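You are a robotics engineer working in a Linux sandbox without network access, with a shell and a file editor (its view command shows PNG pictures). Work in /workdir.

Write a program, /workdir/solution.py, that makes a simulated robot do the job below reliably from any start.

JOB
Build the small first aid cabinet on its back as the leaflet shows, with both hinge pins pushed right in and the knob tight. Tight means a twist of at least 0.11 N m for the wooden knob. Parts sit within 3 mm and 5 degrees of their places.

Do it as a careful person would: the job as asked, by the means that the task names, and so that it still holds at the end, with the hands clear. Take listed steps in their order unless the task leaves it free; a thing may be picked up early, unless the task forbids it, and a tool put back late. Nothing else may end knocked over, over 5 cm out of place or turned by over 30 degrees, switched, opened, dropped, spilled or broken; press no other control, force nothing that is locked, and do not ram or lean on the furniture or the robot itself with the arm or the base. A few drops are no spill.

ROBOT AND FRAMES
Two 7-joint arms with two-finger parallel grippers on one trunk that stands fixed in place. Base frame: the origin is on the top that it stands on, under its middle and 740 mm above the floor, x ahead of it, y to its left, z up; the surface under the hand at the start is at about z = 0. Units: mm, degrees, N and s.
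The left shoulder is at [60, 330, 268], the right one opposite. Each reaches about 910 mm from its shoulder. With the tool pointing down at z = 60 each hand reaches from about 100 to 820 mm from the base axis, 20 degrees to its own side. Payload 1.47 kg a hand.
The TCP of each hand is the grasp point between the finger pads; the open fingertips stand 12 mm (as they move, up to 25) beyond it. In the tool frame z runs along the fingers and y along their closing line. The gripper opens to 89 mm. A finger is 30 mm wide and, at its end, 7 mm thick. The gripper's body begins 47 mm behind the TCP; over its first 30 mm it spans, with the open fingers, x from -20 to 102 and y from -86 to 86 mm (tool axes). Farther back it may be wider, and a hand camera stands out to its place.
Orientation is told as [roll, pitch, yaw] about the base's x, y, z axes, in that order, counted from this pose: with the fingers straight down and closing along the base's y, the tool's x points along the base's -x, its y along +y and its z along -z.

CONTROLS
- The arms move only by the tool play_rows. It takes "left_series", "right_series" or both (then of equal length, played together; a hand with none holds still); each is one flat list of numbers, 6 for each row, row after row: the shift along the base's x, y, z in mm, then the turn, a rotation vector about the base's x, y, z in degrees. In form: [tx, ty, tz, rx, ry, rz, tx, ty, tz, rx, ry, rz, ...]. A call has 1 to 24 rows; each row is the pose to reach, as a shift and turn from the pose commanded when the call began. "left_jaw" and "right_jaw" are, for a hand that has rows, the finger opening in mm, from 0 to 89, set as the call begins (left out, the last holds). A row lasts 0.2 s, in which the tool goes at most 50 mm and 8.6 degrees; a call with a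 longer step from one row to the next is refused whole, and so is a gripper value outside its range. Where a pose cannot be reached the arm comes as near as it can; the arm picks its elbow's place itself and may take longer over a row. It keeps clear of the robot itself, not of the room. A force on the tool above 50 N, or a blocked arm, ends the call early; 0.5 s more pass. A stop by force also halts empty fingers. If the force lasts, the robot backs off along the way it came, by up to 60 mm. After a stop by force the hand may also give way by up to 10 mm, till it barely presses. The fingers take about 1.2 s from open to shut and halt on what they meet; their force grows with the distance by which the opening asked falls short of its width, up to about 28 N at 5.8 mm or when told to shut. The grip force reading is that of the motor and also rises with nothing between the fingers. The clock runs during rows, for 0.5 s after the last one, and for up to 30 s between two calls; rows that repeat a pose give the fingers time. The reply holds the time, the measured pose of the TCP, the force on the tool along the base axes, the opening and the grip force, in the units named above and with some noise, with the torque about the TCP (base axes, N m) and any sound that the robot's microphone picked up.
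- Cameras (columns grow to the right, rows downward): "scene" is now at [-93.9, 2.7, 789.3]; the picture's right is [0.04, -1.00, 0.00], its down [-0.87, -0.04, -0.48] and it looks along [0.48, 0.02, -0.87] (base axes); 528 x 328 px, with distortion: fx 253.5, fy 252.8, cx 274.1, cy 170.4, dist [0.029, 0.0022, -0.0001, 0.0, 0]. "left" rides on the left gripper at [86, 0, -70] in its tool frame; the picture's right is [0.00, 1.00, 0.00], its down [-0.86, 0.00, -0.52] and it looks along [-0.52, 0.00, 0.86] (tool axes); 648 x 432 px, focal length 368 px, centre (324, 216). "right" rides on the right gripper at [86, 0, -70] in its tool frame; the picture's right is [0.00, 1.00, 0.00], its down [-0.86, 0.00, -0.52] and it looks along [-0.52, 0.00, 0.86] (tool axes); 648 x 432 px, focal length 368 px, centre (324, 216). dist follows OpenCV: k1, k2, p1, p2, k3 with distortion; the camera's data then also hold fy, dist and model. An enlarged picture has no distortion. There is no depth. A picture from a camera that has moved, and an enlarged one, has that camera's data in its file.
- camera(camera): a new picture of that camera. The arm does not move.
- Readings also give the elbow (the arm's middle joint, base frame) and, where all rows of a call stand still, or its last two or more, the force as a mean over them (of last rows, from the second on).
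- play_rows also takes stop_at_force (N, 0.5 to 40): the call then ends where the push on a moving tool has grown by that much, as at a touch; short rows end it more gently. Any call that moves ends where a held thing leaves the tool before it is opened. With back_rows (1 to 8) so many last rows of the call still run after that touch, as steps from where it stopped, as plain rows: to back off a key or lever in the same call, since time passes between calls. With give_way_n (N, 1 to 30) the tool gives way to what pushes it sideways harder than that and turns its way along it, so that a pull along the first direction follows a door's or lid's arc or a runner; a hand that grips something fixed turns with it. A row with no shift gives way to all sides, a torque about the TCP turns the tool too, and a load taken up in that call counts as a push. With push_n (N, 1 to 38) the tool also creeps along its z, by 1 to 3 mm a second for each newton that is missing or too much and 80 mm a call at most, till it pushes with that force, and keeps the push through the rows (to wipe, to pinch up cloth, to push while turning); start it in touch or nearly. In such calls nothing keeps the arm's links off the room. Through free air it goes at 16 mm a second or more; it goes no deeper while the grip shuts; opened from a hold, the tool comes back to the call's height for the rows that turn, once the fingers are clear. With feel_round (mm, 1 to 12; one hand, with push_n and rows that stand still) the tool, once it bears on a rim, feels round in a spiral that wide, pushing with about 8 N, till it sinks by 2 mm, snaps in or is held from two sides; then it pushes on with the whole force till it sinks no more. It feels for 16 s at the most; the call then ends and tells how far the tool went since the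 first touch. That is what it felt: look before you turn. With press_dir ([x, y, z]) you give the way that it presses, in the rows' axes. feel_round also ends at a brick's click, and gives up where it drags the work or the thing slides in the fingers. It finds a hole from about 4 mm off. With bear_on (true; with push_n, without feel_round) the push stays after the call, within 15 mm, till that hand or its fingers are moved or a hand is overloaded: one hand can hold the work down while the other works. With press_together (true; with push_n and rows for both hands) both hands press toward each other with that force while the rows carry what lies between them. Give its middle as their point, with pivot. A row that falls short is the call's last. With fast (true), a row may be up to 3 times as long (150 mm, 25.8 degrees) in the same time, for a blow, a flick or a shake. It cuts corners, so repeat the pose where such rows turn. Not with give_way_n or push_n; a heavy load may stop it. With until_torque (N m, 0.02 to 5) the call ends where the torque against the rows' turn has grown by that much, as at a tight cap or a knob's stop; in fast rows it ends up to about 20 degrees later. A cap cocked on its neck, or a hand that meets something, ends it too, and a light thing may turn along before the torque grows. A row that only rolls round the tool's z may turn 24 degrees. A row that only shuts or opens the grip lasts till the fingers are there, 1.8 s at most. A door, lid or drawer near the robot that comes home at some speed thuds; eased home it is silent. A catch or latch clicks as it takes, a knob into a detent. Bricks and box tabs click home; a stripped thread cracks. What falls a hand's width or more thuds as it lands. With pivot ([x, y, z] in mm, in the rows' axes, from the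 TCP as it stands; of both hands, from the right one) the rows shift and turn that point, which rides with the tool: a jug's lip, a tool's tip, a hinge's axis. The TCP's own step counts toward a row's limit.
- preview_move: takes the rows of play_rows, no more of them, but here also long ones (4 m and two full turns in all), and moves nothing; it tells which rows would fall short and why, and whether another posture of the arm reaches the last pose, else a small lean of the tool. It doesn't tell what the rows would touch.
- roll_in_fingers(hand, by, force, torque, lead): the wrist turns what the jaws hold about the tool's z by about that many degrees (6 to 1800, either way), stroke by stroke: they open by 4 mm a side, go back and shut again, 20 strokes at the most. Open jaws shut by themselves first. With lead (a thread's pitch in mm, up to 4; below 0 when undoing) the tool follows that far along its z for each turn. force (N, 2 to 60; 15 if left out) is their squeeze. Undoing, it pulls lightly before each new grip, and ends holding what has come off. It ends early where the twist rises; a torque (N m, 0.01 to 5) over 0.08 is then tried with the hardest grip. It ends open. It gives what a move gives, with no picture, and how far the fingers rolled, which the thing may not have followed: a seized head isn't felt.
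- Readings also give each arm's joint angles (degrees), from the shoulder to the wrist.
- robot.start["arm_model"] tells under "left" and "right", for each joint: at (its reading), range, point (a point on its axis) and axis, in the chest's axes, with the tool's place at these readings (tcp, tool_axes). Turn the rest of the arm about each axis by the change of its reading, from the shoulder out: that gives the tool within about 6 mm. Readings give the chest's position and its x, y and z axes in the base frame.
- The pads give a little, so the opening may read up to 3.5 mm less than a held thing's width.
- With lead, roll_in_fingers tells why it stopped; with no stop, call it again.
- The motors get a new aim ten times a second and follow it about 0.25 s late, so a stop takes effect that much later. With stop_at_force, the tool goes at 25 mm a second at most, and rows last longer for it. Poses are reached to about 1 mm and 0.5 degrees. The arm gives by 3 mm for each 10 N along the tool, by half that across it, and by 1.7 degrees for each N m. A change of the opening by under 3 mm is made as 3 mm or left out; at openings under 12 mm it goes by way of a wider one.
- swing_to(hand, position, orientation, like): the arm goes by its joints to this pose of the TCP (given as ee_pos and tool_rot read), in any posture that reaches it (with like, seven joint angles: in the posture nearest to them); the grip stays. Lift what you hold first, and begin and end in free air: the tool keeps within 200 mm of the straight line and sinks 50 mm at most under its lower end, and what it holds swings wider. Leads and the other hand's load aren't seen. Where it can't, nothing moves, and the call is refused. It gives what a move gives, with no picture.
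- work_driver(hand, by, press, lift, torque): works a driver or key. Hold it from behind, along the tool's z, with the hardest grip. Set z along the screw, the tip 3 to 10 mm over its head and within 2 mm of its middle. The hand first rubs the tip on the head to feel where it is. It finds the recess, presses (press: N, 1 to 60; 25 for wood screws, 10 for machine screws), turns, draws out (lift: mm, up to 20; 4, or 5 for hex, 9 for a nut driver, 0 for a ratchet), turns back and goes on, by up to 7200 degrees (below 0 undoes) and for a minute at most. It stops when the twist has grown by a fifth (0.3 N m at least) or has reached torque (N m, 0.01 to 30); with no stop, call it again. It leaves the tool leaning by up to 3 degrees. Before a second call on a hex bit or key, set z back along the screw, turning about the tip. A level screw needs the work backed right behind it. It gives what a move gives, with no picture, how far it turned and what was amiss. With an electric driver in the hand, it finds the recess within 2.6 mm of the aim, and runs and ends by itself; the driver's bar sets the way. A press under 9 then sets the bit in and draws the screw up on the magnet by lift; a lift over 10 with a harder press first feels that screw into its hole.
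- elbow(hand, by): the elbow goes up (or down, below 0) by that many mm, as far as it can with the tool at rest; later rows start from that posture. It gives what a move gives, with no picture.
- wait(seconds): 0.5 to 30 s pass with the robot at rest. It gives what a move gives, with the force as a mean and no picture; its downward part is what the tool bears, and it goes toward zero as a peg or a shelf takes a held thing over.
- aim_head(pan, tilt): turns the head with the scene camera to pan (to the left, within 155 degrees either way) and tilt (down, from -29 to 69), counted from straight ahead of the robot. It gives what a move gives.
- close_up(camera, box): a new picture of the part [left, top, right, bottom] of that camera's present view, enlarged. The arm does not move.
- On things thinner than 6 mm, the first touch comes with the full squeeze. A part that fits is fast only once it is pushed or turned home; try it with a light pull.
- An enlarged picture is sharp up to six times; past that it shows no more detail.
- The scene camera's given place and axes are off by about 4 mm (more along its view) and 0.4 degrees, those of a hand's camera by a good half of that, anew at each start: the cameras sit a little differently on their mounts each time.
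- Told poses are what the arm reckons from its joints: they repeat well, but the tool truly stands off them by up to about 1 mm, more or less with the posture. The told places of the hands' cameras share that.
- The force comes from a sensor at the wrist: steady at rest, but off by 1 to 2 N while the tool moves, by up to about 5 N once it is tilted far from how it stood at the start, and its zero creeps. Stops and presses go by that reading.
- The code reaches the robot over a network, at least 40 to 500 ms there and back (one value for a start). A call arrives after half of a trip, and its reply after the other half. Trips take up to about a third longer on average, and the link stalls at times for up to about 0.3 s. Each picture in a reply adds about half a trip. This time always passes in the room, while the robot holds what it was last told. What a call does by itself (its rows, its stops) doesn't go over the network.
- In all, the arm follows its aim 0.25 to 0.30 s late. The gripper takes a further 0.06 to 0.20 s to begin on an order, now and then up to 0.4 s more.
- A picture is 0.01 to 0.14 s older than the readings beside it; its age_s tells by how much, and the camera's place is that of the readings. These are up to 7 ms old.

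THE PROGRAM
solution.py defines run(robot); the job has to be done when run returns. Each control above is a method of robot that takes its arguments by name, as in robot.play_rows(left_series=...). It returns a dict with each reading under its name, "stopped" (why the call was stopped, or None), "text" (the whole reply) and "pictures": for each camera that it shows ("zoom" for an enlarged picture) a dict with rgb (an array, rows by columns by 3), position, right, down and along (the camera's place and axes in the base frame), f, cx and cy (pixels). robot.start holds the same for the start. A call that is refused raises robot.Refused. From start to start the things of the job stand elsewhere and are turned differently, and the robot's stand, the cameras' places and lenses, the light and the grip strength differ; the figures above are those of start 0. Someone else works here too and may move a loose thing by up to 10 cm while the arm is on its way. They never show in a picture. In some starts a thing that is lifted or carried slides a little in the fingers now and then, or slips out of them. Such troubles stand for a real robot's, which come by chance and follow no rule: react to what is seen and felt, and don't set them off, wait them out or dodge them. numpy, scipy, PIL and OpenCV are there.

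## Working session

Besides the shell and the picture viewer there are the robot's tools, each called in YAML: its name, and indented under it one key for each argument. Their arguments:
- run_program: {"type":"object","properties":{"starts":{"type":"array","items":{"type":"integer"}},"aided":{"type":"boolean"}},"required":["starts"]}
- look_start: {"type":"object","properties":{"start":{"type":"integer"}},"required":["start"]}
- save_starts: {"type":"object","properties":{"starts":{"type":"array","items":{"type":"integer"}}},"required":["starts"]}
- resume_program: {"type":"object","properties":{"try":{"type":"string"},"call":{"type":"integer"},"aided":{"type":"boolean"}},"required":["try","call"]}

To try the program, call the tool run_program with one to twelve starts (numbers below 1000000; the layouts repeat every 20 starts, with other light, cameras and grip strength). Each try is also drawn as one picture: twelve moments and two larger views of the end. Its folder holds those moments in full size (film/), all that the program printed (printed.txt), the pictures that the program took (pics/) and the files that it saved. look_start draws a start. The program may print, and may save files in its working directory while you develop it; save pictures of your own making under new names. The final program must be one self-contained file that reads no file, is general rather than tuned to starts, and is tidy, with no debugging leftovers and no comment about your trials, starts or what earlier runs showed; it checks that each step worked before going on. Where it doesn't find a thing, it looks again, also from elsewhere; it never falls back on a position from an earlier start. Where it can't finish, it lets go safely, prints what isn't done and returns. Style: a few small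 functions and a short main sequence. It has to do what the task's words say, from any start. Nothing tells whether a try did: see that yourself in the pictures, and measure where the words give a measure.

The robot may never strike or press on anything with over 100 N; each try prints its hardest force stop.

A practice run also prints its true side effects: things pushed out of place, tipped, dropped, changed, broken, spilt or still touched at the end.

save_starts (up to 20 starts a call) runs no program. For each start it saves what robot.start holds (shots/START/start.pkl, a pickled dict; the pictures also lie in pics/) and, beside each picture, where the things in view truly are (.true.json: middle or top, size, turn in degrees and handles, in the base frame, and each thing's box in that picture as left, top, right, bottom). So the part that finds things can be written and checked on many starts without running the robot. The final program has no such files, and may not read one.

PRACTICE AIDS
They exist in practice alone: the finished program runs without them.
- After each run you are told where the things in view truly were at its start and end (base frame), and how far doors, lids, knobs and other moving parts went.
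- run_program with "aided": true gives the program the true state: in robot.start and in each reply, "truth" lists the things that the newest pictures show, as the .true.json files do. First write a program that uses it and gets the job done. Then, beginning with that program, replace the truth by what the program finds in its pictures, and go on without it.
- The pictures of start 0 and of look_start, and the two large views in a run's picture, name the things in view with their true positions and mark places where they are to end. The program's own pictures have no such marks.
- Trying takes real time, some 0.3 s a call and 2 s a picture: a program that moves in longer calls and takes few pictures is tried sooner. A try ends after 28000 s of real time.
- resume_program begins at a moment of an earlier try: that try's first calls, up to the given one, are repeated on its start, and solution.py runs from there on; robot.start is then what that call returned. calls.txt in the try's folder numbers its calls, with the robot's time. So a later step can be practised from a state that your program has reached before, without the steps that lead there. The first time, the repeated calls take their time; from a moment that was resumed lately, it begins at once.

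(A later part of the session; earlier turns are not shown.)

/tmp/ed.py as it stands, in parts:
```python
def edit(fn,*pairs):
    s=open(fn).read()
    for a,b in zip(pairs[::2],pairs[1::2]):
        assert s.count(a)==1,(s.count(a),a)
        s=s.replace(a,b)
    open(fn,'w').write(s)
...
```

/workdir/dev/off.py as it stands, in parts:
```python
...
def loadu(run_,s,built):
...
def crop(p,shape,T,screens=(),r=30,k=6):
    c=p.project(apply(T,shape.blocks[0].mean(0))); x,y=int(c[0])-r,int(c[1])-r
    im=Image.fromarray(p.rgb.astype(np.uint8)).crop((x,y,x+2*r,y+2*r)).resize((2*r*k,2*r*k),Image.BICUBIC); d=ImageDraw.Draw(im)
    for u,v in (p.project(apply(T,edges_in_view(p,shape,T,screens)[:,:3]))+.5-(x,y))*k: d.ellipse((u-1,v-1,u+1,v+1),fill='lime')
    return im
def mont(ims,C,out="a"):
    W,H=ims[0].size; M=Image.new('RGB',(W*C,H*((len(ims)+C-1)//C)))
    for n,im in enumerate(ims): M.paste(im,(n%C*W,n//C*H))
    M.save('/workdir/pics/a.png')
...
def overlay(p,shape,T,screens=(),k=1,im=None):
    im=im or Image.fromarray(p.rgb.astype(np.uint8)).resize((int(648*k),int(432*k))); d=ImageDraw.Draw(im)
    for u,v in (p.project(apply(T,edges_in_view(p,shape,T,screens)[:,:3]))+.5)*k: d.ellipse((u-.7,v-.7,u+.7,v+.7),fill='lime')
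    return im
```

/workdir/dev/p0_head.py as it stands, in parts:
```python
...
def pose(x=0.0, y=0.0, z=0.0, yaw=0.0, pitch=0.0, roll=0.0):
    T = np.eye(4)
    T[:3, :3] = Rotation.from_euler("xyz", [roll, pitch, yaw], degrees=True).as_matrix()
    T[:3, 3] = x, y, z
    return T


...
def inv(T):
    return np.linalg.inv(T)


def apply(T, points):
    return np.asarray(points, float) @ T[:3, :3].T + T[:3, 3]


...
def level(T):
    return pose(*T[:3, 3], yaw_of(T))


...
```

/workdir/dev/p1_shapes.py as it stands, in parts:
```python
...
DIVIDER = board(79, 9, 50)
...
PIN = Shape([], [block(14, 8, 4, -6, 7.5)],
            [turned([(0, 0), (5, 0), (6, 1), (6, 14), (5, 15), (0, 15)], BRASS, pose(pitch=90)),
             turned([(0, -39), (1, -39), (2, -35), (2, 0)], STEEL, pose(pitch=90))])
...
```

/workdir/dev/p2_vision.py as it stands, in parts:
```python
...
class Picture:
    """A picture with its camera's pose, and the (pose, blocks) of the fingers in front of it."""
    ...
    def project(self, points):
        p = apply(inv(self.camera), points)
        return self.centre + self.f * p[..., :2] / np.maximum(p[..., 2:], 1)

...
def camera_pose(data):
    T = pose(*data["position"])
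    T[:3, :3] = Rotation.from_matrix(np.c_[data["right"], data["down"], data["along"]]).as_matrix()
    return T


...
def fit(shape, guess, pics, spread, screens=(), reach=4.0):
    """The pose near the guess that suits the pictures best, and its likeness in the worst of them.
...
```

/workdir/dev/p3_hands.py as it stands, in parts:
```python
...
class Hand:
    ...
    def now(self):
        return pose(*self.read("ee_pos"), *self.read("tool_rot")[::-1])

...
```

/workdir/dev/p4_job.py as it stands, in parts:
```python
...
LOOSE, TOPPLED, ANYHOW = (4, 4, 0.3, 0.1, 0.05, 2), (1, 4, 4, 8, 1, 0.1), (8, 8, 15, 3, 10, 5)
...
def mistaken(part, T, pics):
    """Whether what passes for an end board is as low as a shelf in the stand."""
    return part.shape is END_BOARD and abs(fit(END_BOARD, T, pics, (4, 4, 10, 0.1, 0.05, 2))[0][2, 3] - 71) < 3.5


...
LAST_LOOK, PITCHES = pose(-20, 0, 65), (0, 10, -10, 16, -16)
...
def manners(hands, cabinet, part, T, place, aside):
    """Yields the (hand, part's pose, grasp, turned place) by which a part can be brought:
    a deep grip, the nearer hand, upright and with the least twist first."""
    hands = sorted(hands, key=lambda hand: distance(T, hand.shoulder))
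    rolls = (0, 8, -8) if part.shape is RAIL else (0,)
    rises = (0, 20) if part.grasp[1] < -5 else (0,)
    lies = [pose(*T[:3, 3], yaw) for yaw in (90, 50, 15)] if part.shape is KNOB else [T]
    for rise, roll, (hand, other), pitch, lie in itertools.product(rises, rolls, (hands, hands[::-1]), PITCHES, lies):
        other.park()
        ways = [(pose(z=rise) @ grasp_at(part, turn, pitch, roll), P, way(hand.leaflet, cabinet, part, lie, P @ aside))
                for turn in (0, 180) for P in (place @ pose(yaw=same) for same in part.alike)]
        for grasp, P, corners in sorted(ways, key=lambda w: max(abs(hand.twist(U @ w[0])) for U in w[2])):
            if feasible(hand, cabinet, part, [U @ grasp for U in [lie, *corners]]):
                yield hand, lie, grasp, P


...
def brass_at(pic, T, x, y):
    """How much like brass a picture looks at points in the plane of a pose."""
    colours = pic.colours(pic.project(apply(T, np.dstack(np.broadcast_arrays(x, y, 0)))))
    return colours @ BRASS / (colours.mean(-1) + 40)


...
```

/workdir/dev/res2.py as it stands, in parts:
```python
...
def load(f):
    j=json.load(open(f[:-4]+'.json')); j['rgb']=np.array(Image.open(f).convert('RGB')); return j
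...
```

```bash
cd /workdir/dev; cat p2_vision.py; cat off.py
```

```text
# ---------------------------------------------------------------- seeing

class Picture:
    """A picture with its camera's pose, and the (pose, blocks) of the fingers in front of it."""

    def __init__(self, data, camera, screens=()):
        self.rgb = data["rgb"].astype(np.float32)
        self.f, self.centre = data["f"], np.array([data["cx"], data["cy"]]) - 0.5
        self.camera, self.screens = camera, list(screens)

    def project(self, points):
        p = apply(inv(self.camera), points)
        return self.centre + self.f * p[..., :2] / np.maximum(p[..., 2:], 1)

    def colours(self, uv):
        return cv2.remap(self.rgb, uv.astype(np.float32), None, cv2.INTER_LINEAR, borderMode=cv2.BORDER_REPLICATE)

    def shows(self, points, screens=()):
        """Which of the points are in the picture and behind none of the blocks."""
        uv = self.project(points)
        clear = np.all((uv > 3) & (uv < np.array(self.rgb.shape[1::-1]) - 4), axis=1)
        for T, blocks in [*self.screens, *screens]:
            eye = apply(inv(T), self.camera[:3, 3])
            rays = apply(inv(T), points) - eye + 1e-9
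            ends = (blocks - eye)[:, :, None] / rays
            enter, leave = ends.min(1).max(2), ends.max(1).min(2)
            clear &= ~np.any((enter < leave) & (leave > 0) & (enter < 1 - 1.5 / np.linalg.norm(rays, axis=1)), axis=0)
        return clear


def camera_pose(data):
    T = pose(*data["position"])
    T[:3, :3] = Rotation.from_matrix(np.c_[data["right"], data["down"], data["along"]]).as_matrix()
    return T


def edges_in_view(pic, shape, T, screens):
    rows = shape.seen_from(apply(inv(T), pic.camera[:3, 3]))
    return rows[pic.shows(apply(T, rows[:, :3]), [(T, shape.blocks), *screens])]


def likeness(shape, T, pic, screens=(), pick=np.min):
    """The share of the lengthwise or of the crosswise edges, as picked, that show where the pose has them."""
    rows = edges_in_view(pic, shape, T, screens)
    if not len(rows):
        return 0.0
    across = rows[:, None, :3] + np.array([-2.1, -1.4, -0.7, 0.7, 1.4, 2.1])[:, None] * rows[:, None, 6:9]
    colours = pic.colours(pic.project(apply(T, across)))
    values = np.einsum("nsc,nc->ns", colours, rows[:, 9:])
    step = (values[:, :3].mean(1) - values[:, 3:].mean(1)) / (colours[:, :3].mean((1, 2)) + 40)
    facing = rows[:, 6:8] ** 2
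    return pick(np.clip(step / 0.15, 0, 1) @ facing / (facing.sum(0) + 0.5))


def match_edges(pic, shape, T, reach, screens):
    """For the shape's edge points in view: the point, the outward normal in the picture,
    the pixels by which the edge truly lies farther out, and its contrast."""
    rows = edges_in_view(pic, shape, T, screens)
    if not len(rows):
        return np.zeros((0, 3)), np.zeros((0, 2)), np.zeros(0), np.zeros(0)
    points = apply(T, rows[:, :3])
    uv = pic.project(points)
    along, out = (pic.project(apply(T, rows[:, :3] + rows[:, k:k + 3])) - uv for k in (3, 6))
    normal = unit(along)[:, ::-1] * (1, -1)
    normal *= np.where(np.sum(normal * out, 1) < 0, -1, 1)[:, None]
    width = np.clip(reach * pic.f / np.linalg.norm(points - pic.camera[:3, 3], axis=1), 2, 30)
    steps = np.arange(-width.max() - 4, width.max() + 4, 0.5)
    lines = uv[:, None] + steps[:, None] * normal[:, None]
    colours = sum(pic.colours(lines + k * along[:, None]) for k in (-0.8, -0.4, 0, 0.4, 0.8)) / 5
    drop, light_drop = (-cv2.GaussianBlur(np.gradient(np.einsum("nsc,nc->ns", c, rows[:, 9:]), axis=1), (0, 1), 1.2)
                        for c in (7 * colours, colours ** 2.4))
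    peak = (drop[:, 1:-1] >= drop[:, :-2]) & (drop[:, 1:-1] > drop[:, 2:]) & (abs(steps[1:-1]) < width[:, None] + 0.5)
    merit = np.where(peak, drop[:, 1:-1], 0) * np.exp(-0.5 * (steps[1:-1] / width[:, None]) ** 2)
    i, k = np.arange(len(rows)), merit.argmax(1) + 1
    contrast = np.where(merit.max(1) > 0, drop[i, k], 0)
    # A blurred edge is centred where the light, not the pixel value, falls fastest.
    k = np.clip(k, 3, len(steps) - 4)
    k += np.argmax([light_drop[i, k + j] for j in range(-2, 3)], axis=0) - 2
    before, top, after = (light_drop[i, k + j] for j in (-1, 0, 1))
    offset = steps[k] + 0.25 * np.clip((after - before) / np.maximum(2 * top - before - after, 1e-6), -1, 1)
    return points, normal, offset, contrast


def edge_slopes(pic, points, normal, frame):
    """How each edge point moves along its normal when the frame that carries it is nudged."""
    p = apply(inv(pic.camera), points)
    grad = np.c_[normal, -np.sum(normal * p[:, :2], 1) / p[:, 2]] * pic.f / p[:, 2:]
    grad = grad @ pic.camera[:3, :3].T @ frame[:3, :3]
    return np.c_[grad, np.radians(np.cross(apply(inv(frame), points), grad))]


def edge_weights(offset, contrast, slack):
    return np.clip((contrast - 5) / 25, 0, 1) / (1 + (offset / slack) ** 2) ** 2


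def fit(shape, guess, pics, spread, screens=(), reach=4.0):
    """The pose near the guess that suits the pictures best, and its likeness in the worst of them.
    spread is how far the guess may be off along and about its own axes."""
    T, bleed = guess, 0.0
    prior = np.diag(1 / np.r_[spread, 0.1] ** 2)
    for now in np.geomspace(reach, 0.5, 9):
        H, g = prior.copy(), -prior @ np.r_[as_step(inv(guess) @ T), bleed]
        for pic in pics:
            points, normal, offset, contrast = match_edges(pic, shape, T, now, screens)
            scale = pic.f / np.linalg.norm(points - pic.camera[:3, 3], axis=1)
            J = np.c_[edge_slopes(pic, points, normal, T), np.ones(len(points))]
            w = edge_weights(offset - bleed, contrast, np.maximum(0.8 * now * scale, 0.8))
            H += J.T @ (J * w[:, None])
            g += J.T @ (w * (offset - bleed))
        step = np.linalg.solve(H, g)
        T, bleed = T @ nudge(step[:6]), bleed + step[6]
    return T, min(likeness(shape, T, pic, screens) for pic in pics)


def search(shape, height, pic, count=8, cell=2.0, span=300):
    """Level poses at a given height where a picture shows outlines like the shape's."""
    eye, along = pic.camera[:3, 3], pic.camera[:3, 2]
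    middle = eye + along * (height - eye[2]) / along[2]
    steps = np.arange(-span, span, cell)
    grid = middle + np.stack([*np.meshgrid(steps, steps), np.zeros((len(steps),) * 2)], -1)
    colours = pic.colours(pic.project(grid))
    shown = pic.shows(grid.reshape(-1, 3)).reshape(grid.shape[:2])
    rows = shape.seen_from(np.array([0, 0, 400.0]))
    rows = rows[abs(rows[:, 2]) < 5]
    facing = unit(rows[:, 6:8]) ** 2
    weights = facing @ facing.sum(0) ** -0.7
    answers = {}
    for tint in set(map(tuple, rows[:, 9:])):
        slope = np.stack([cv2.Scharr(colours @ np.float32(tint), -1, *d) / 16 for d in ((1, 0), (0, 1))], -1)
        size = np.linalg.norm(slope, axis=-1)
        for k in range(24):
            answer = np.clip(-unit(slope) @ pose(yaw=15 * k)[:2, 0], 0, 1) ** 6 * size / (size + 20) * shown
            answers[tint, k] = np.pad(cv2.blur(answer.astype(np.float32), (2, 2)), 100)
    best, best_yaw = np.zeros((2, *shown.shape), np.float32)
    for yaw in np.arange(0, 360, np.clip(np.degrees(1.5 * cell / abs(rows[:, 0]).max()), 1.5, 15)):
        total = np.zeros_like(best)
        for row, weight in zip(carried(pose(yaw=yaw), rows), weights):
            j, i = np.round(row[:2] / cell).astype(int) + 100
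            answer = answers[tuple(row[9:]), round(np.degrees(np.arctan2(row[7], row[6])) / 15) % 24]
            cv2.scaleAdd(answer[i:i + len(steps), j:j + len(steps)], weight, total, total)
        best_yaw[total > best] = yaw
        best = np.maximum(best, total)
    peaks = np.argwhere(best == cv2.dilate(best, np.ones((13, 13))))
    return [pose(*grid[i, j], best_yaw[i, j]) for i, j in sorted(peaks, key=lambda p: -best[p[0], p[1]])[:count]]


def fit_mount(shape, guess, pics):
    """The error in the camera's pose that makes its pictures of one level shape agree, and that shape's pose."""
    T, error, told = guess, np.eye(4), [pic.camera for pic in pics]
    prior = np.diag(1 / np.array([20, 20, 0.5, 0.1, 0.1, 5, 3, 3, 3, 0.3, 0.3, 0.3]) ** 2)
    for reach in np.geomspace(8, 1, 10):
        H, g = prior.copy(), -prior @ np.r_[as_step(inv(guess) @ T), as_step(error)]
        for pic in pics:
            points, normal, offset, contrast = match_edges(pic, shape, T, reach, [])
            J = np.c_[edge_slopes(pic, points, normal, T), -edge_slopes(pic, points, normal, pic.camera)]
            w = 0.1 * edge_weights(offset, contrast, reach)
            H += J.T @ (J * w[:, None])
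            g += J.T @ (w * offset)
        step = np.linalg.solve(H, g)
        T, error = T @ nudge(step[:6]), error @ nudge(step[6:])
        for pic, camera in zip(pics, told):
            pic.camera = camera @ error
    return error, T


class Leaflet:
    """The leaflet's stand and the wall behind it, which the hands keep away from."""

    def __init__(self):
        self.foot = None  # the middle of the sheet's lower edge

    def locate(self, robot, pan):
        robot.aim_head(pan=pan, tilt=55)
        data = robot.camera(camera="scene")["pictures"]["scene"]
        pic, spots = Picture(data, camera_pose(data)), np.mgrid[300:800:4, -300:300:4, 0:1].reshape(3, -1).T
        inside, outside = (pic.colours(pic.project(spots[:, None] + SHEET[:, :3] + k * SHEET[:, 6:9])).min(-1)
                           for k in (-4, 7))
        merit = np.mean((inside - outside) / (inside + outside + 40), axis=1)
        if merit.max() < 0.15:
            raise Trouble("the leaflet is not to be seen")
        self.foot = spots[merit.argmax()]

    def before(self, T):
        """A pose, drawn back towards the robot if that is needed to leave a hand room."""
        return pose(min(self.foot[0] - 55 - T[0, 3], 0)) @ T

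    def clearance(self, points):
        """About how far the nearest of the points is from the stand or the wall."""
        if self.foot is None:
            return np.inf
        x, y, z = (points - self.foot).T
        return min(np.max([z / 2 - 0.87 * x, abs(y) - 210, z - 265], axis=0).min(), 210 - x.max())
# offline helpers for unaided runs
import sys,glob,os,json,subprocess,numpy as np
from PIL import Image,ImageDraw
exec(''.join(open(f).read() for f in 'p0_head.py p1_shapes.py p2_vision.py p3_hands.py p4_job.py'.split()))
np.set_printoptions(precision=2,suppress=True,linewidth=200)
def loadu(run_,s,built):
    subprocess.run(['python3','res2.py',str(run_),str(s),str(built)],capture_output=True)
    ns=dict(globals()); exec(open('state.py').read(),ns)
    class R: start=None
    l,r,c=ns['restored'](R); d=f'/workdir/runs/{run_:03d}_start{s}'
    fs=sorted(glob.glob(d+'/pics/*.png'),key=lambda f:int(os.path.basename(f).split('_')[0]))
    tool=np.diag([-1.,1,-1,1]); told=np.eye(4); told[:3,3]=86,0,-70
    told[:3,:3]=np.c_[[0,1,0],[-np.cos(np.radians(31)),0,-np.sin(np.radians(31))],[-np.sin(np.radians(31)),0,np.cos(np.radians(31))]]
    def P(i,h=44.4):
        f=fs[i]; j=json.load(open(f[:-4]+'.json')); j['rgb']=np.array(Image.open(f).convert('RGB'))
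        now=camera_pose(j)@inv(tool@told)
        fingers=[block(34,18,47,-14,0,s*(h+8)) for s in (-1,1)]+[block(36,28,47,8,0,s*(h+13)) for s in (-1,1)]
        return Picture(j,now@(l if 'left' in f else r).mount,[(now,np.array(fingers))])
    return P,c
def crop(p,shape,T,screens=(),r=30,k=6):
    c=p.project(apply(T,shape.blocks[0].mean(0))); x,y=int(c[0])-r,int(c[1])-r
    im=Image.fromarray(p.rgb.astype(np.uint8)).crop((x,y,x+2*r,y+2*r)).resize((2*r*k,2*r*k),Image.BICUBIC); d=ImageDraw.Draw(im)
    for u,v in (p.project(apply(T,edges_in_view(p,shape,T,screens)[:,:3]))+.5-(x,y))*k: d.ellipse((u-1,v-1,u+1,v+1),fill='lime')
    return im
def mont(ims,C,out="a"):
    W,H=ims[0].size; M=Image.new('RGB',(W*C,H*((len(ims)+C-1)//C)))
    for n,im in enumerate(ims): M.paste(im,(n%C*W,n//C*H))
    M.save('/workdir/pics/a.png')
import pickle
HERE='/workdir/dev'
def overlay(p,shape,T,screens=(),k=1,im=None):
    im=im or Image.fromarray(p.rgb.astype(np.uint8)).resize((int(648*k),int(432*k))); d=ImageDraw.Draw(im)
    for u,v in (p.project(apply(T,edges_in_view(p,shape,T,screens)[:,:3]))+.5)*k: d.ellipse((u-.7,v-.7,u+.7,v+.7),fill='lime')
    return im
```

```bash
cd /workdir/dev; cat ed.py /tmp/ed.py 2>/dev/null | head -30; cat res2.py; cat p3_hands.py; ls /workdir/runs | tail -40
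```

```text
def edit(fn,*pairs):
    s=open(fn).read()
    for a,b in zip(pairs[::2],pairs[1::2]):
        assert s.count(a)==1,(s.count(a),a)
        s=s.replace(a,b)
    open(fn,'w').write(s)
def redef(fn,name,new):
    """replace a top-level def or a method"""
    import re
    s=open(fn).read(); m=re.search(r'^( *)def '+name+r'\(',s,re.M); ind=m[1]
    e=re.search(r'\n\n+(?= {0,%d}\S)'%len(ind),s[m.start():]); end=m.start()+e.start() if e else len(s.rstrip('\n'))
    s=s[:m.start()]+new.strip('\n')+s[end:] if new.strip() else s[:m.start()]+s[end:].lstrip('\n')
    open(fn,'w').write(s)
def edit(fn,*pairs):
    s=open(fn).read()
    for a,b in zip(pairs[::2],pairs[1::2]):
        assert s.count(a)==1,(s.count(a),a)
        s=s.replace(a,b)
    open(fn,'w').write(s)
def redef(fn,name,new):
    """replace a top-level def or a method"""
    import re
    s=open(fn).read(); m=re.search(r'^( *)def '+name+r'\(',s,re.M); ind=m[1]
    e=re.search(r'\n\n+(?= {0,%d}\S)'%len(ind),s[m.start():]); end=m.start()+e.start() if e else len(s.rstrip('\n'))
    s=s[:m.start()]+new.strip('\n')+s[end:] if new.strip() else s[:m.start()]+s[end:].lstrip('\n')
    open(fn,'w').write(s)
# res2.py RUN START NBUILT -> state.py from an unaided run's pictures
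import sys,glob,os,json,numpy as np
from PIL import Image
exec(''.join(open(f).read() for f in 'p0_head.py p1_shapes.py p2_vision.py p3_hands.py p4_job.py'.split()))
run_,s,built=map(int,sys.argv[1:4]); d=f'/workdir/runs/{run_:03d}_start{s}'
fs=sorted(glob.glob(d+'/pics/*.png'),key=lambda f:int(os.path.basename(f).split('_')[0]))
def load(f):
    j=json.load(open(f[:-4]+'.json')); j['rgb']=np.array(Image.open(f).convert('RGB')); return j
tool=np.diag([-1.,1,-1,1]); told=np.eye(4); told[:3,3]=86,0,-70
told[:3,:3]=np.c_[[0,1,0],[-np.cos(np.radians(31)),0,-np.sin(np.radians(31))],[-np.sin(np.radians(31)),0,np.cos(np.radians(31))]]
mounts={}
for name in ('right','left'):
    L=[load(f) for f in fs if name in f]
    M=tool@told
    def P(j,M=M):
        now=camera_pose(j)@inv(tool@told); h=44.4
        fingers=[block(34,18,47,-14,0,s*(h+8)) for s in (-1,1)]+[block(36,28,47,8,0,s*(h+13)) for s in (-1,1)]
        return Picture(j,now@M,[(now,np.array(fingers))]),now
    T=sightings(PANEL,12,P(L[1])[0],0.5)[0]
    if abs(wrap(yaw_of(T)+90))>90: T=T@pose(yaw=180)
    pics=[P(j)[0] for j in L[2:8]]
    e,T=fit_mount(PANEL,T,pics); print(name,as_step(e).round(2),[round(likeness(PANEL,T,p),2) for p in pics])
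    M=M@e; pic,now=P(L[8],M); across=np.arange(-14,14,0.05)
    red=pic.colours(pic.project(apply(now,[[(-15,y,-18) for y in across]])))[...,0]; light=red>1.5*np.percentile(red,10)+11
    dy=across[~light[0]][[0,-1]].mean(); print(dy); mounts[name]=(pose(y=-dy)@M).tolist()
open('state.py','w').write(f'''
def restored(robot):
    hs=[]; LF=Leaflet()
    for name in ('left','right'):
        h=Hand.__new__(Hand); h.robot,h.name,h.side=robot,name,1 if name=='left' else -1
        h.shoulder=np.array([60,330*h.side]); h.reading=robot.start; h.mount=np.array({mounts}[name]); h.part=h.held=h.way=None; h.leaflet=LF; hs.append(h)
    c=Cabinet(); c.pose=pose({T[0,3]},{T[1,3]},12,{yaw_of(T)}); c.parts+=[(s[2].shape,s[3]) for s in STEPS[:{built}]]
    return hs[0],hs[1],c
''')


# ---------------------------------------------------------------- hands

TRAVEL_HEIGHT, ROOM = 190, 14
EASY_POSTURE = [-34, -32, 0, 135, 0, 78, -124]


def finger_reach(opening):
    """How far the fingertips stand beyond the grasp point."""
    return np.interp(opening, [12, 30, 45, 60, 70, 89], [25.2, 25, 23.8, 21, 18.5, 12])


def hull(opening):
    """Points round a hand: its fingers, its camera, its body and the wrist."""
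    fingers = [(x, s * y, z) for x in (-18, 18) for s in (-1, 1)
               for y, z in ((opening / 2 + 8, -25), (opening / 3 + 56, 42), (opening / 3 + 56, 75))]
    rings = [apply(pose(yaw=yaw), (np.interp(z, [45, 160, 200], [40, 50, 65]), 0, z))
             for yaw in range(0, 360, 30) for z in range(45, 300, 30)]
    return fingers + rings + list(itertools.product((-104, -70), (-22, 22), (45, 95)))


class Hand:
    """One arm. Its pose has z up along the fingers, y along their closing line, and the camera towards -x."""

    def __init__(self, robot, name, leaflet):
        self.robot, self.name, self.leaflet = robot, name, leaflet
        self.side = 1 if name == "left" else -1
        self.shoulder = np.array([60, 330 * self.side])
        self.reading = robot.start
        self.mount = inv(self.now()) @ camera_pose(robot.start["pictures"][name])
        self.part = self.held = self.way = None  # what it holds, how, and by which way

    def read(self, key):
        return np.array(self.reading[f"{self.name}_{key}"])

    def now(self):
        return pose(*self.read("ee_pos"), *self.read("tool_rot")[::-1])

    def gap(self, goal):
        """The largest of the mm and degrees by which the hand is off a pose."""
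        return np.abs(as_step(inv(goal) @ self.now())).max()

    def outward(self, T):
        """The direction from the shoulder to a pose."""
        return np.degrees(np.arctan2(*(T[:2, 3] - self.shoulder)[::-1]))

    def twist(self, T):
        """How far the wrist is from mid-range at a pose; near a half turn, on the side where it is now."""
        bias = 0.1 * self.side * self.read("joint angles")[6]
        return bias + wrap(yaw_of(T) - self.outward(T) - 180 - bias)

    def between(self, start, goal, share):
        """A pose on the straight way to a goal, with the wrist turning within its range."""
        first, last = (self.outward(T) + 180 + self.twist(T) for T in (start, goal))
        lean = pose(yaw=-first) @ start
        tilt = as_step(pose(yaw=-last) @ goal @ inv(lean))[3:]
        T = pose(yaw=first + share * (last - first)) @ nudge(np.r_[0, 0, 0, share * tilt]) @ lean
        T[:3, 3] = start[:3, 3] + share * (goal - start)[:3, 3]
        return T

    def line(self, start, goal, stride, turn=7.0):
        half = as_step(inv(start) @ self.between(start, goal, 0.5))
        count = int(2 * max(np.linalg.norm(half[:3]) / stride, np.linalg.norm(half[3:]) / turn)) + 1
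        return [self.between(start, goal, (i + 1) / count) for i in range(count)]

    def route(self, goal):
        """The corners of a way up, over everything on the table, and down to a goal."""
        return [pose(z=max(TRAVEL_HEIGHT - T[2, 3], 0)) @ T for T in (self.now(), goal)] + [goal]

    def series(self, poses):
        now, rows = self.now(), [np.zeros(6)]
        for T in poses:
            turn = as_step(T @ inv(now))[3:]
            turn = min(turn, turn - 360 * unit(turn), key=lambda v: np.linalg.norm(v - rows[-1][3:]))
            rows.append(np.r_[(T - now)[:3, 3], turn])
        return {f"{self.name}_series": np.round(rows[1:], 2).ravel().tolist()}

    def room(self, poses, opening):
        """How far the hand keeps from the leaflet and the wall at the poses."""
        points = hull(opening)
        return min(self.leaflet.clearance(apply(T, points)) for T in poses)

    def reaches(self, opening, goal, *further):
        """Whether the hand can travel to a goal and on through further poses."""
        corners = [self.now(), *self.route(goal), *further]
        fine, coarse = ([T for a, b in zip(corners, corners[1:]) for T in self.line(a, b, *steps)]
                        for steps in ((15, 7), (200, 60)))
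        try:
            return (self.room(fine, opening) > ROOM
                    and "short" not in self.robot.preview_move(**self.series(coarse))["text"])
        except self.robot.Refused:
            return False

    def play(self, poses, **options):
        """Goes through the poses, a row each; tells whether that was stopped."""
        self.reading = self.robot.play_rows(**self.series(poses), **options)
        if self.part:
            self.part.last = self.now() @ self.held
            if self.read("grip_width") < self.part.width - 4:
                part, self.part = self.part, None
                self.grip(part.width + 10)  # or the fingers might catch it again and drag it along
                raise Trouble(f"the {part.name} slipped out of the fingers")
        return bool(self.reading["stopped"])

    def move(self, goal, stride=40.0, settle=2):
        """A straight move through free air."""
        path = self.line(self.now(), goal, stride) + [goal] * settle
        for i in range(0, len(path), 22):
            poses = path[i:i + 22]
            if self.play(poses) or self.gap(poses[-1]) > 8:
                raise Blocked(f"the {self.name} hand does not get through")

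    def push(self, shift, force, stride=5.0):
        """A slow shift that ends where it meets that force; tells whether it did."""
        goal = pose(*shift) @ self.now()
        stride = max(stride, np.linalg.norm(shift) / 21)
        return self.play(self.line(self.now(), goal, stride) + [goal], stop_at_force=force)

    def peck(self, start, shift, force, stride=1.5):
        """A push from a pose close by. The arm makes no tiny steps, hence the detour."""
        detour = pose(z=4) @ start @ pose(yaw=1.5)
        path = self.line(start, pose(*shift) @ start, stride)
        return self.play([*self.line(self.now(), detour, 40), start, start, *path, path[-1]], stop_at_force=force)

    def shift_load(self, goal, stride=40.0):
        self.move(goal @ inv(self.held), stride)

    def offset(self, target):
        """Where the load is, along and about the axes of its target."""
        return as_step(inv(target) @ self.now() @ self.held)

    def raise_elbow(self):
        """Turning the hand swings the elbow aside bit by bit, till a joint runs out of room; this undoes that."""
        if abs(self.read("joint angles")[2]) > 20:
            self.reading = self.robot.elbow(hand=self.name, by=300)

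    def travel(self, goal):
        for T in self.route(goal):
            if T is goal or self.gap(T) > 2:
                self.raise_elbow()
                self.move(T, settle=2 * (T is goal))

    def park(self):
        """Goes aside, and there into a posture that leaves all joints room."""
        aside = pose(310, 500 * self.side, 300, 90 * self.side)
        with suppress(Blocked):
            if self.gap(aside) > 5:
                self.travel(aside)
        if self.now()[2, 3] < TRAVEL_HEIGHT - 10:
            self.push(20 * unit(self.now()[:3, 3]), 10)  # away from the trunk
            raise Trouble(f"the {self.name} hand does not get up")
        if self.gap(aside) > 5 or np.abs(self.read("joint angles") - EASY_POSTURE).max() > 20:
            self.reading = self.robot.swing_to(hand=self.name, position=aside[:3, 3].tolist(),
                                               orientation=[0, 0, 90 * self.side], like=EASY_POSTURE)

    def grip(self, opening, at=None):
        self.play([self.now() if at is None else at], **{f"{self.name}_jaw": float(opening)})
        return float(self.read("grip_width"))

    def let_go(self):
        self.part = None
        self.grip(min(self.read("grip_width") + 8, 89))
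        self.move(pose(z=60) @ self.now(), stride=20)

    def look(self):
        half = self.read("grip_width") / 2
        fingers = [block(34, 18, 47, -finger_reach(2 * half) - 2, 0, s * (half + 8)) for s in (-1, 1)]
        links = [block(36, 28, 47, 8, 0, s * (half + 13)) for s in (-1, 1)]
        data = self.robot.camera(camera=self.name)["pictures"][self.name]
        return Picture(data, self.now() @ self.mount, [(self.now(), np.array(fingers + links))])

    def light_across_fingers(self, heights):
        """Places along the closing line, and at which of them a new picture shows other than the black fingers."""
        across, pic = np.arange(-14, 14, 0.05), self.look()
        red = pic.colours(pic.project(apply(self.now(), [[(-15, y, z) for y in across] for z in heights])))[..., 0]
        return across, red > 1.5 * np.percentile(red, 10) + 11

    def viewpoint(self, target, away, yaw, tilt=10.0):
        """The pose from which the camera looks at a point, tilt degrees forward of straight down."""
        T = pose(yaw=yaw * self.side, pitch=31 - tilt)
        T[:3, 3] = target - apply(T @ self.mount, (0, 0, away))
        return T
094_start340
094_start341
094_start342
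094_start343
094_start344
094_start345
094_start346
094_start347
094_start348
094_start349
094_start357
094_start359
095_start350
095_start351
095_start352
095_start353
095_start354
095_start355
095_start356
095_start358
095_start367
095_start377
095_start379
095_start380
096_start353
097_start347
098_start347
099_start353
100_start360
100_start361
100_start362
100_start363
100_start364
100_start365
100_start366
100_start368
100_start369
100_start373
100_start387
100_start399
```

```bash
cd /workdir/dev; cat > /tmp/e.py <<'EOF'
from ed import *
edit('p4_job.py',
'''    rises = (0, 20) if part.grasp[1] < -5 else (0,)
''','''    rises = (0, 20) if part.grasp[1] < -5 else (0, 2) if part.shape is PIN else (0,)
''',
'''    """Whether what passes for an end board is as low as a shelf in the stand."""
''','''    """Whether what passes for a pin has no steel beside its head, or for an end board is as low as a shelf."""
    if part.shape is PIN:
        y, x = np.mgrid[-1.5:2:0.5, -13:-6]
        return np.median(brass_at(pics[-1], T, x, y).min(0)) > -0.08
''')
EOF
PYTHONPATH=/tmp python3 /tmp/e.py; sed -n 293,304p p4_job.py; cat tl.py mu.py pins.py; cat /workdir/runs/100_start365/printed.txt; ls /workdir/runs/100_start365; nproc
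```

```text
    rises = (0, 20) if part.grasp[1] < -5 else (0, 2) if part.shape is PIN else (0,)
    lies = [pose(*T[:3, 3], yaw) for yaw in (90, 50, 15)] if part.shape is KNOB else [T]
    for rise, roll, (hand, other), pitch, lie in itertools.product(rises, rolls, (hands, hands[::-1]), PITCHES, lies):
        other.park()
        ways = [(pose(z=rise) @ grasp_at(part, turn, pitch, roll), P, way(hand.leaflet, cabinet, part, lie, P @ aside))
                for turn in (0, 180) for P in (place @ pose(yaw=same) for same in part.alike)]
        for grasp, P, corners in sorted(ways, key=lambda w: max(abs(hand.twist(U @ w[0])) for U in w[2])):
            if feasible(hand, cabinet, part, [U @ grasp for U in [lie, *corners]]):
                yield hand, lie, grasp, P


def fetch(hands, cabinet, part, T, place, aside=np.eye(4)):
# tl.py RUN start... : searches for strayed parts and the gaps between pictures in an unaided run
import sys,glob,os,json,numpy as np
run=int(sys.argv[1])
for s in sys.argv[2:]:
    d=f'/workdir/runs/{run:03d}_start{s}'
    fs=sorted(glob.glob(d+'/pics/*.png'),key=lambda f:int(os.path.basename(f).split('_')[0]))
    calls=[l.split() for l in open(d+'/calls.txt')]
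    cam=[c for c in calls if c[3]=='camera']; off=len(fs)-len(cam); out=[]
    for i,f in enumerate(fs):
        j=json.load(open(f[:-4]+'.json'))
        if 'scene' in f or i<20: continue
        a=np.array(j['along']); tilt=np.degrees(np.arccos(-a[2])); p=np.array(j['position'])
        if abs(tilt-25)<1.5 and p[2]>280: out.append(f'{i}@{cam[i-off][1]}')
    print(s,'hunts',out,'rolls',sum(c[3]=='roll_in_fingers' for c in calls),'swings',sum(c[3]=='swing_to' for c in calls))
# mu.py RUN start:i,j,k ... : rows of pictures from several tries
import sys,glob,os,json
from PIL import Image,ImageDraw
run=int(sys.argv[1]); k=float(os.environ.get('K',0.4)); rows=[]
for a in sys.argv[2:]:
    s,c=a.split(':'); d=f'/workdir/runs/{run:03d}_start{s}'
    fs=sorted(glob.glob(d+'/pics/*.png'),key=lambda f:int(os.path.basename(f).split('_')[0])); r=[]
    for i in eval('['+c+']'):
        im=Image.open(fs[i]).convert('RGB').resize((int(648*k),int(432*k)))
        ImageDraw.Draw(im).text((4,4),f'{s} {i} {os.path.basename(fs[i])}',fill='yellow'); r.append(im)
    rows.append(r)
W,H=rows[0][0].size; M=Image.new('RGB',(W*max(map(len,rows)),H*len(rows)))
for y,r in enumerate(rows):
    for x,im in enumerate(r): M.paste(im,(x*W,y*H))
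M.save('/workdir/pics/a.png')
# pins.py RUN start:x,y,yaw ... : the last close view of each pin in an unaided run
from off import *
run=int(sys.argv[1]); ims=[]
for a in sys.argv[2:]:
    s,c=a.split(':'); x,y,yaw=map(float,c.split(',')); C=pose(x,y,12,yaw)
    d=f'/workdir/runs/{run:03d}_start{s}'
    fs=sorted(glob.glob(d+'/pics/*.png'),key=lambda f:int(os.path.basename(f).split('_')[0]))
    for place in (pose(140,-97,72),pose(-140,-97,72,180)):
        for i in range(len(fs)-1,0,-1):
            j=json.load(open(fs[i][:-4]+'.json')); j['rgb']=np.zeros((432,648,3)); p=Picture(j,camera_pose(j))
            pt=(C@place)[:3,3]; uv=p.project(pt); dist=np.linalg.norm(pt-p.camera[:3,3])
            if dist<235 and 40<uv[0]<608 and 30<uv[1]<300: break
        r=int(32*p.f/dist); u,v=int(uv[0]),int(uv[1])
        im=Image.open(fs[i]).convert('RGB').crop((u-r,v-r,u+r,v+r)).resize((300,300),Image.BICUBIC)
        ImageDraw.Draw(im).text((4,4),f'{s} pic {i}/{len(fs)} d {dist:.0f}',fill='cyan'); ims.append(im)
mont(ims,int(os.environ.get('C',5)))
Stopped: no hand can bring the hinge pin from where it lies. Not done: hinge pin, knob.
calls.txt
film
film.png
pics
printed.txt
solution.py
2
```

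```bash
cd /workdir; ls shots | head -50; ls shots/5 shots/5/pics 2>/dev/null; python3 -c "
import json,glob
f=glob.glob('/workdir/shots/5/pics/*scene*.true.json')[0]
j=json.load(open(f)); print(json.dumps(j)[:1500])
"; cd dev; K=0.4 python3 mu.py 100 "365:103,104,105,106,107,108" "365:131,132,133,134,135,136" "360:103,104,105,106,107,108"
```

```text
0
1
10
11
12
13
14
15
16
17
18
19
2
3
4
5
6
7
8
9
shots/5:
pics
start.pkl

shots/5/pics:
000_left.json
000_left.png
000_left.true.json
000_right.json
000_right.png
000_right.true.json
000_scene.json
000_scene.png
000_scene.true.json
{"time_s": 0.0, "things": [{"name": "cabinet back panel", "centre": [384.0, -8.0, 6.0], "size": [280.0, 190.0, 12.0], "yaw": -90.0, "tilt": 0, "foot_top_z": [0.0, 12.0], "box": [221, 134, 300, 185]}, {"name": "hinge side", "centre": [356.0, 246.0, 47.0], "size": [280.0, 26.0, 89.0], "yaw": 179.0, "tilt": 0, "foot_top_z": [2.0, 91.0], "box": [175, 126, 196, 206]}, {"name": "plain side", "centre": [355.0, 195.0, 41.0], "size": [280.0, 12.0, 77.0], "yaw": 179.0, "tilt": 0, "foot_top_z": [2.0, 79.0], "box": [194, 127, 207, 205]}, {"name": "end board", "centre": [360.0, 415.0, 46.0], "size": [12.0, 163.0, 66.0], "yaw": -91.0, "tilt": 0, "foot_top_z": [13.0, 79.0], "box": [125, 144, 146, 195]}, {"name": "grooved shelf", "centre": [358.0, 327.0, 42.0], "size": [12.0, 163.0, 58.0], "yaw": -91.0, "tilt": 0, "foot_top_z": [13.0, 71.0], "box": [155, 144, 171, 192]}, {"name": "end board", "centre": [359.0, 371.0, 46.0], "size": [12.0, 163.0, 66.0], "yaw": -91.0, "tilt": 0, "foot_top_z": [13.0, 79.0], "box": [140, 144, 159, 194]}, {"name": "grooved shelf", "centre": [357.0, 283.0, 42.0], "size": [12.0, 163.0, 58.0], "yaw": -91.0, "tilt": 0, "foot_top_z": [13.0, 71.0], "box": [169, 143, 183, 191]}, {"name":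 "divider", "centre": [360.0, -489.0, 30.0], "size": [79.0, 9.0, 50.0], "yaw": -13.0, "tilt": 0, "foot_top_z": [5.0, 55.0], "box": [384, 136, 393, 160]}, {"name": "guard rail", "centre": [150.0, -1.0, 6.0], "size": [12.0, 163.0, 12.0], "yaw": 7.0, "tilt": 0, "foot_top_z": [0.0, 12.0], "b
```

View /workdir/pics/a.png

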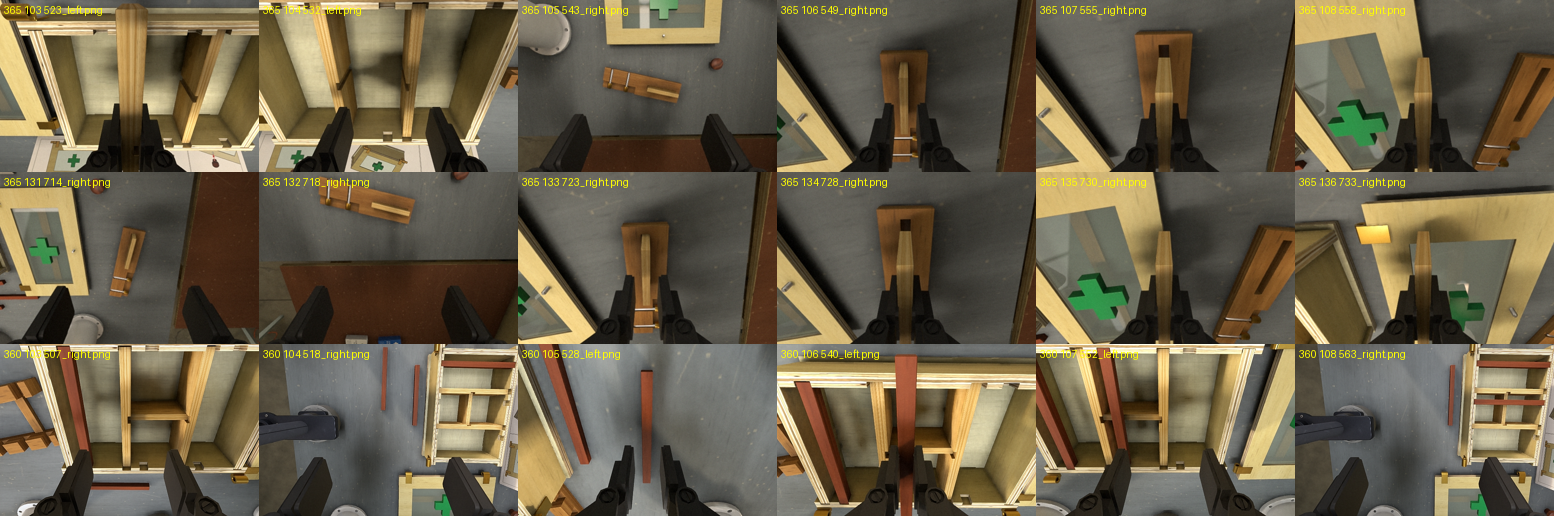

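```bash
cd /workdir/dev; cat > dv1.py <<'EOF'
from off import *
data=[]
for d in sorted(glob.glob('/workdir/runs/09[45]_*')+glob.glob('/workdir/runs/100_*')):
    run_,s=int(d.split('/')[-1][:3]),int(d.split('start')[1])
    th=[t for f in glob.glob(f'/workdir/shots/{s%20}/pics/*.true.json') for t in json.load(open(f))['things'] if t['name']=='divider']
    if not th: print('no truth',s); continue
    t=th[0]; T=pose(*t['centre'][:2],55,t['yaw'])
    P,c=loadu(run_,s,6)
    fs=sorted(glob.glob(d+'/pics/*.png'),key=lambda f:int(os.path.basename(f).split('_')[0]))
    tool=np.diag([-1.,1,-1,1]); told=np.eye(4); told[:3,3]=86,0,-70
    told[:3,:3]=np.c_[[0,1,0],[-np.cos(np.radians(31)),0,-np.sin(np.radians(31))],[-np.sin(np.radians(31)),0,np.cos(np.radians(31))]]
    out=[]
    for i,f in enumerate(fs):
        if 'right' not in f or i<20: continue
        j=json.load(open(f[:-4]+'.json')); now=camera_pose(j)@inv(tool@told)
        rel=inv(T)@now
        if abs(now[2,3]-110)<4 and abs(rel[1,3])<6 and abs(abs(rel[0,3])-20)<14:
            p=P(i,9.5); data.append((s,i,p.rgb.astype(np.uint8),p.f,p.centre,p.camera,p.screens,T,now)); out.append((i,round(float(rel[0,3]),1),round(float(rel[1,3]),1)))
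    print(s,out,flush=True)
pickle.dump(data,open('/tmp/dv.pk','wb'))
EOF
time python3 dv1.py
```

```text
340 [(88, 18.9, 0.6)]
341 [(92, 17.5, 0.0)]
342 [(89, 20.4, 0.5)]
343 [(91, 18.8, -0.4)]
344 [(90, 19.8, -1.2)]
345 [(87, 17.6, 0.3)]
346 [(87, 20.3, 0.6), (104, 21.6, -0.2)]
347 [(88, 19.3, 0.7)]
348 [(89, 19.6, -0.6)]
349 [(90, 19.4, 0.4), (109, 20.4, -0.0)]
357 [(91, 19.0, -0.0)]
359 [(90, 18.1, 0.3)]
350 [(89, 19.0, -0.4)]
351 [(92, 18.8, 0.8)]
352 [(89, 20.6, -1.1)]
353 [(91, 19.1, -0.2)]
354 [(89, 19.6, 0.7)]
355 [(89, 19.1, -0.1)]
356 [(90, 19.4, 1.1)]
358 [(87, 19.3, 0.2)]
367 [(88, 19.3, 0.6)]
377 [(91, 19.6, -0.0)]
379 [(89, 17.9, -0.3)]
380 [(87, 19.2, -0.4)]
360 [(87, 19.3, 1.1)]
361 [(90, 19.2, 0.1)]
362 [(89, 20.2, 0.2)]
363 [(89, 19.3, -0.6)]
364 [(90, 18.2, 0.9)]
365 [(106, 17.5, -0.5), (133, 17.9, 0.9), (149, 20.7, 0.8), (174, 30.7, -0.7), (192, 16.7, -0.9)]
366 [(87, 19.1, -0.0)]
368 [(87, 20.2, 0.9)]
369 [(87, 20.3, 1.1)]
373 [(90, 20.6, 0.3)]
387 [(103, 18.8, 1.4)]
399 [(92, 18.6, 0.9)]
real	3m58.035s
user	4m5.030s
sys	0m5.284s
```

```bash
cd /workdir/dev; cat > dv2.py <<'EOF'
from off import *
data=pickle.load(open('/tmp/dv.pk','rb')); PICS=[]
for s,i,rgb,f,centre,camera,screens,T,now in data:
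    p=Picture({'rgb':rgb,'f':f,'cx':centre[0]+.5,'cy':centre[1]+.5},camera,screens)
    G=now@inv(LAST_LOOK)@pose(z=10); G=level(G); G[2,3]=55
    PICS.append((s,i,p,G,T))
if __name__=='__main__':
    ims=[]
    for s,i,p,G,T in PICS:
        U,like=fit(DIVIDER,G,[p],LOOSE)
        a=p.project(apply(U,(39.5,0,0))); b=p.project(apply(U,(-39.5,0,0)))
        im=overlay(p,DIVIDER,U,k=2).crop((648-70,2*int(a[1])-110,648+70,2*int(a[1])+360))
        ImageDraw.Draw(im).text((2,2),f'{s} {i} {(inv(G)@U)[0,3]:.1f}',fill='cyan'); ims.append(im)
    mont(ims,14)
EOF
python3 dv2.py
```

```text
(no output)
```

View /workdir/pics/a.png

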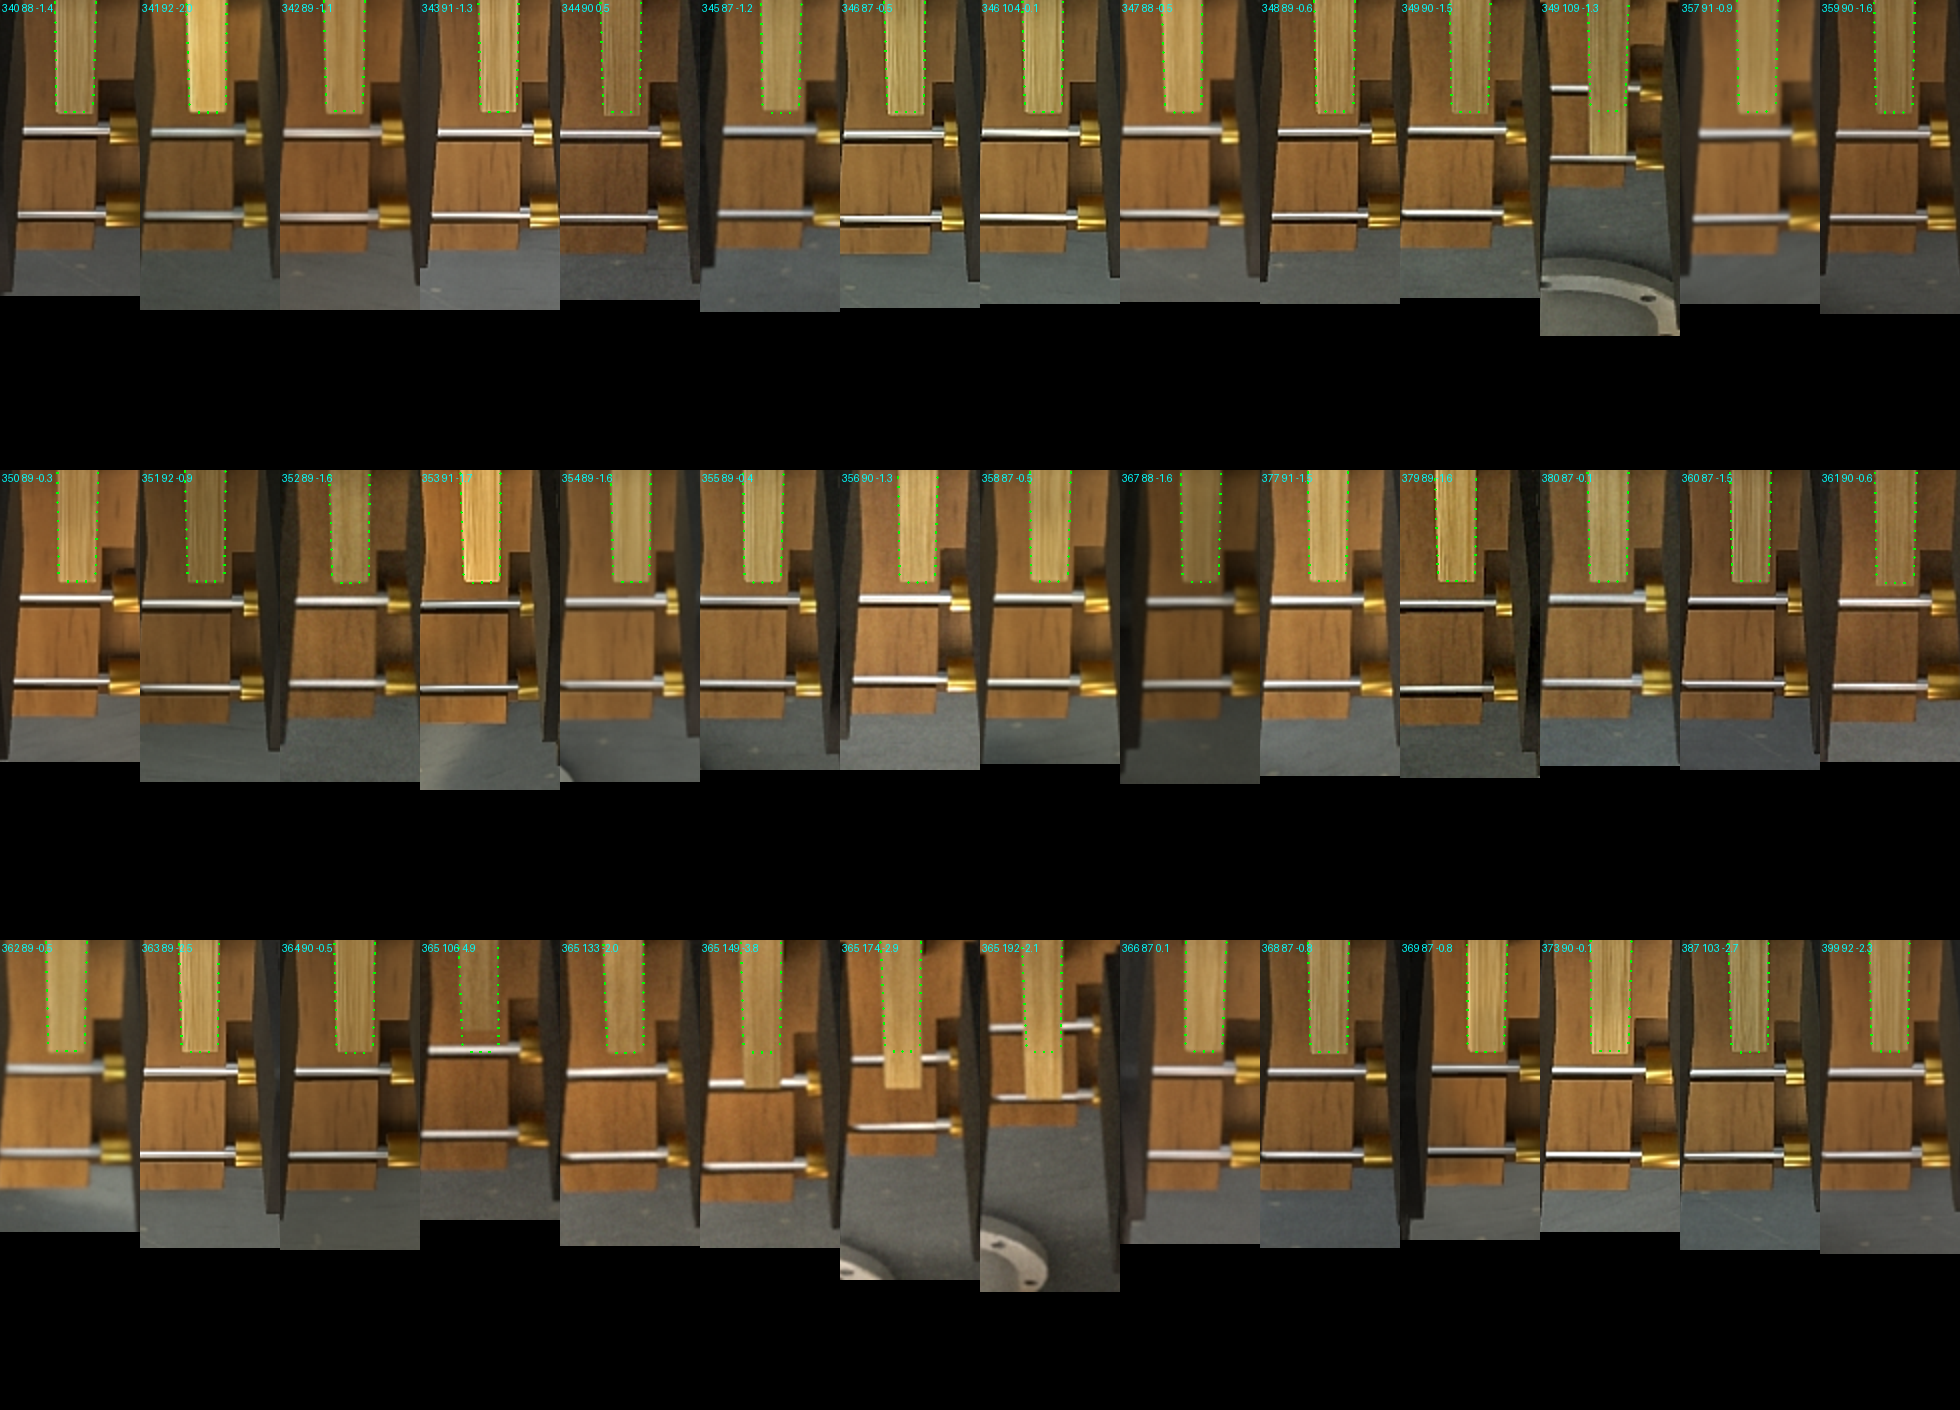

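```bash
cd /workdir/dev; K=0.33 python3 mu.py 94 "346:*range(87,96)" "346:*range(96,105)" "349:*range(90,99)" "349:*range(99,108)"; cp /workdir/pics/a.png /workdir/pics/b.png; K=0.33 python3 mu.py 100 "365:*range(106,115)" "365:*range(115,124)" "365:*range(133,142)" "365:*range(142,151)" "365:*range(192,201)"
```

```text
(no output)
```

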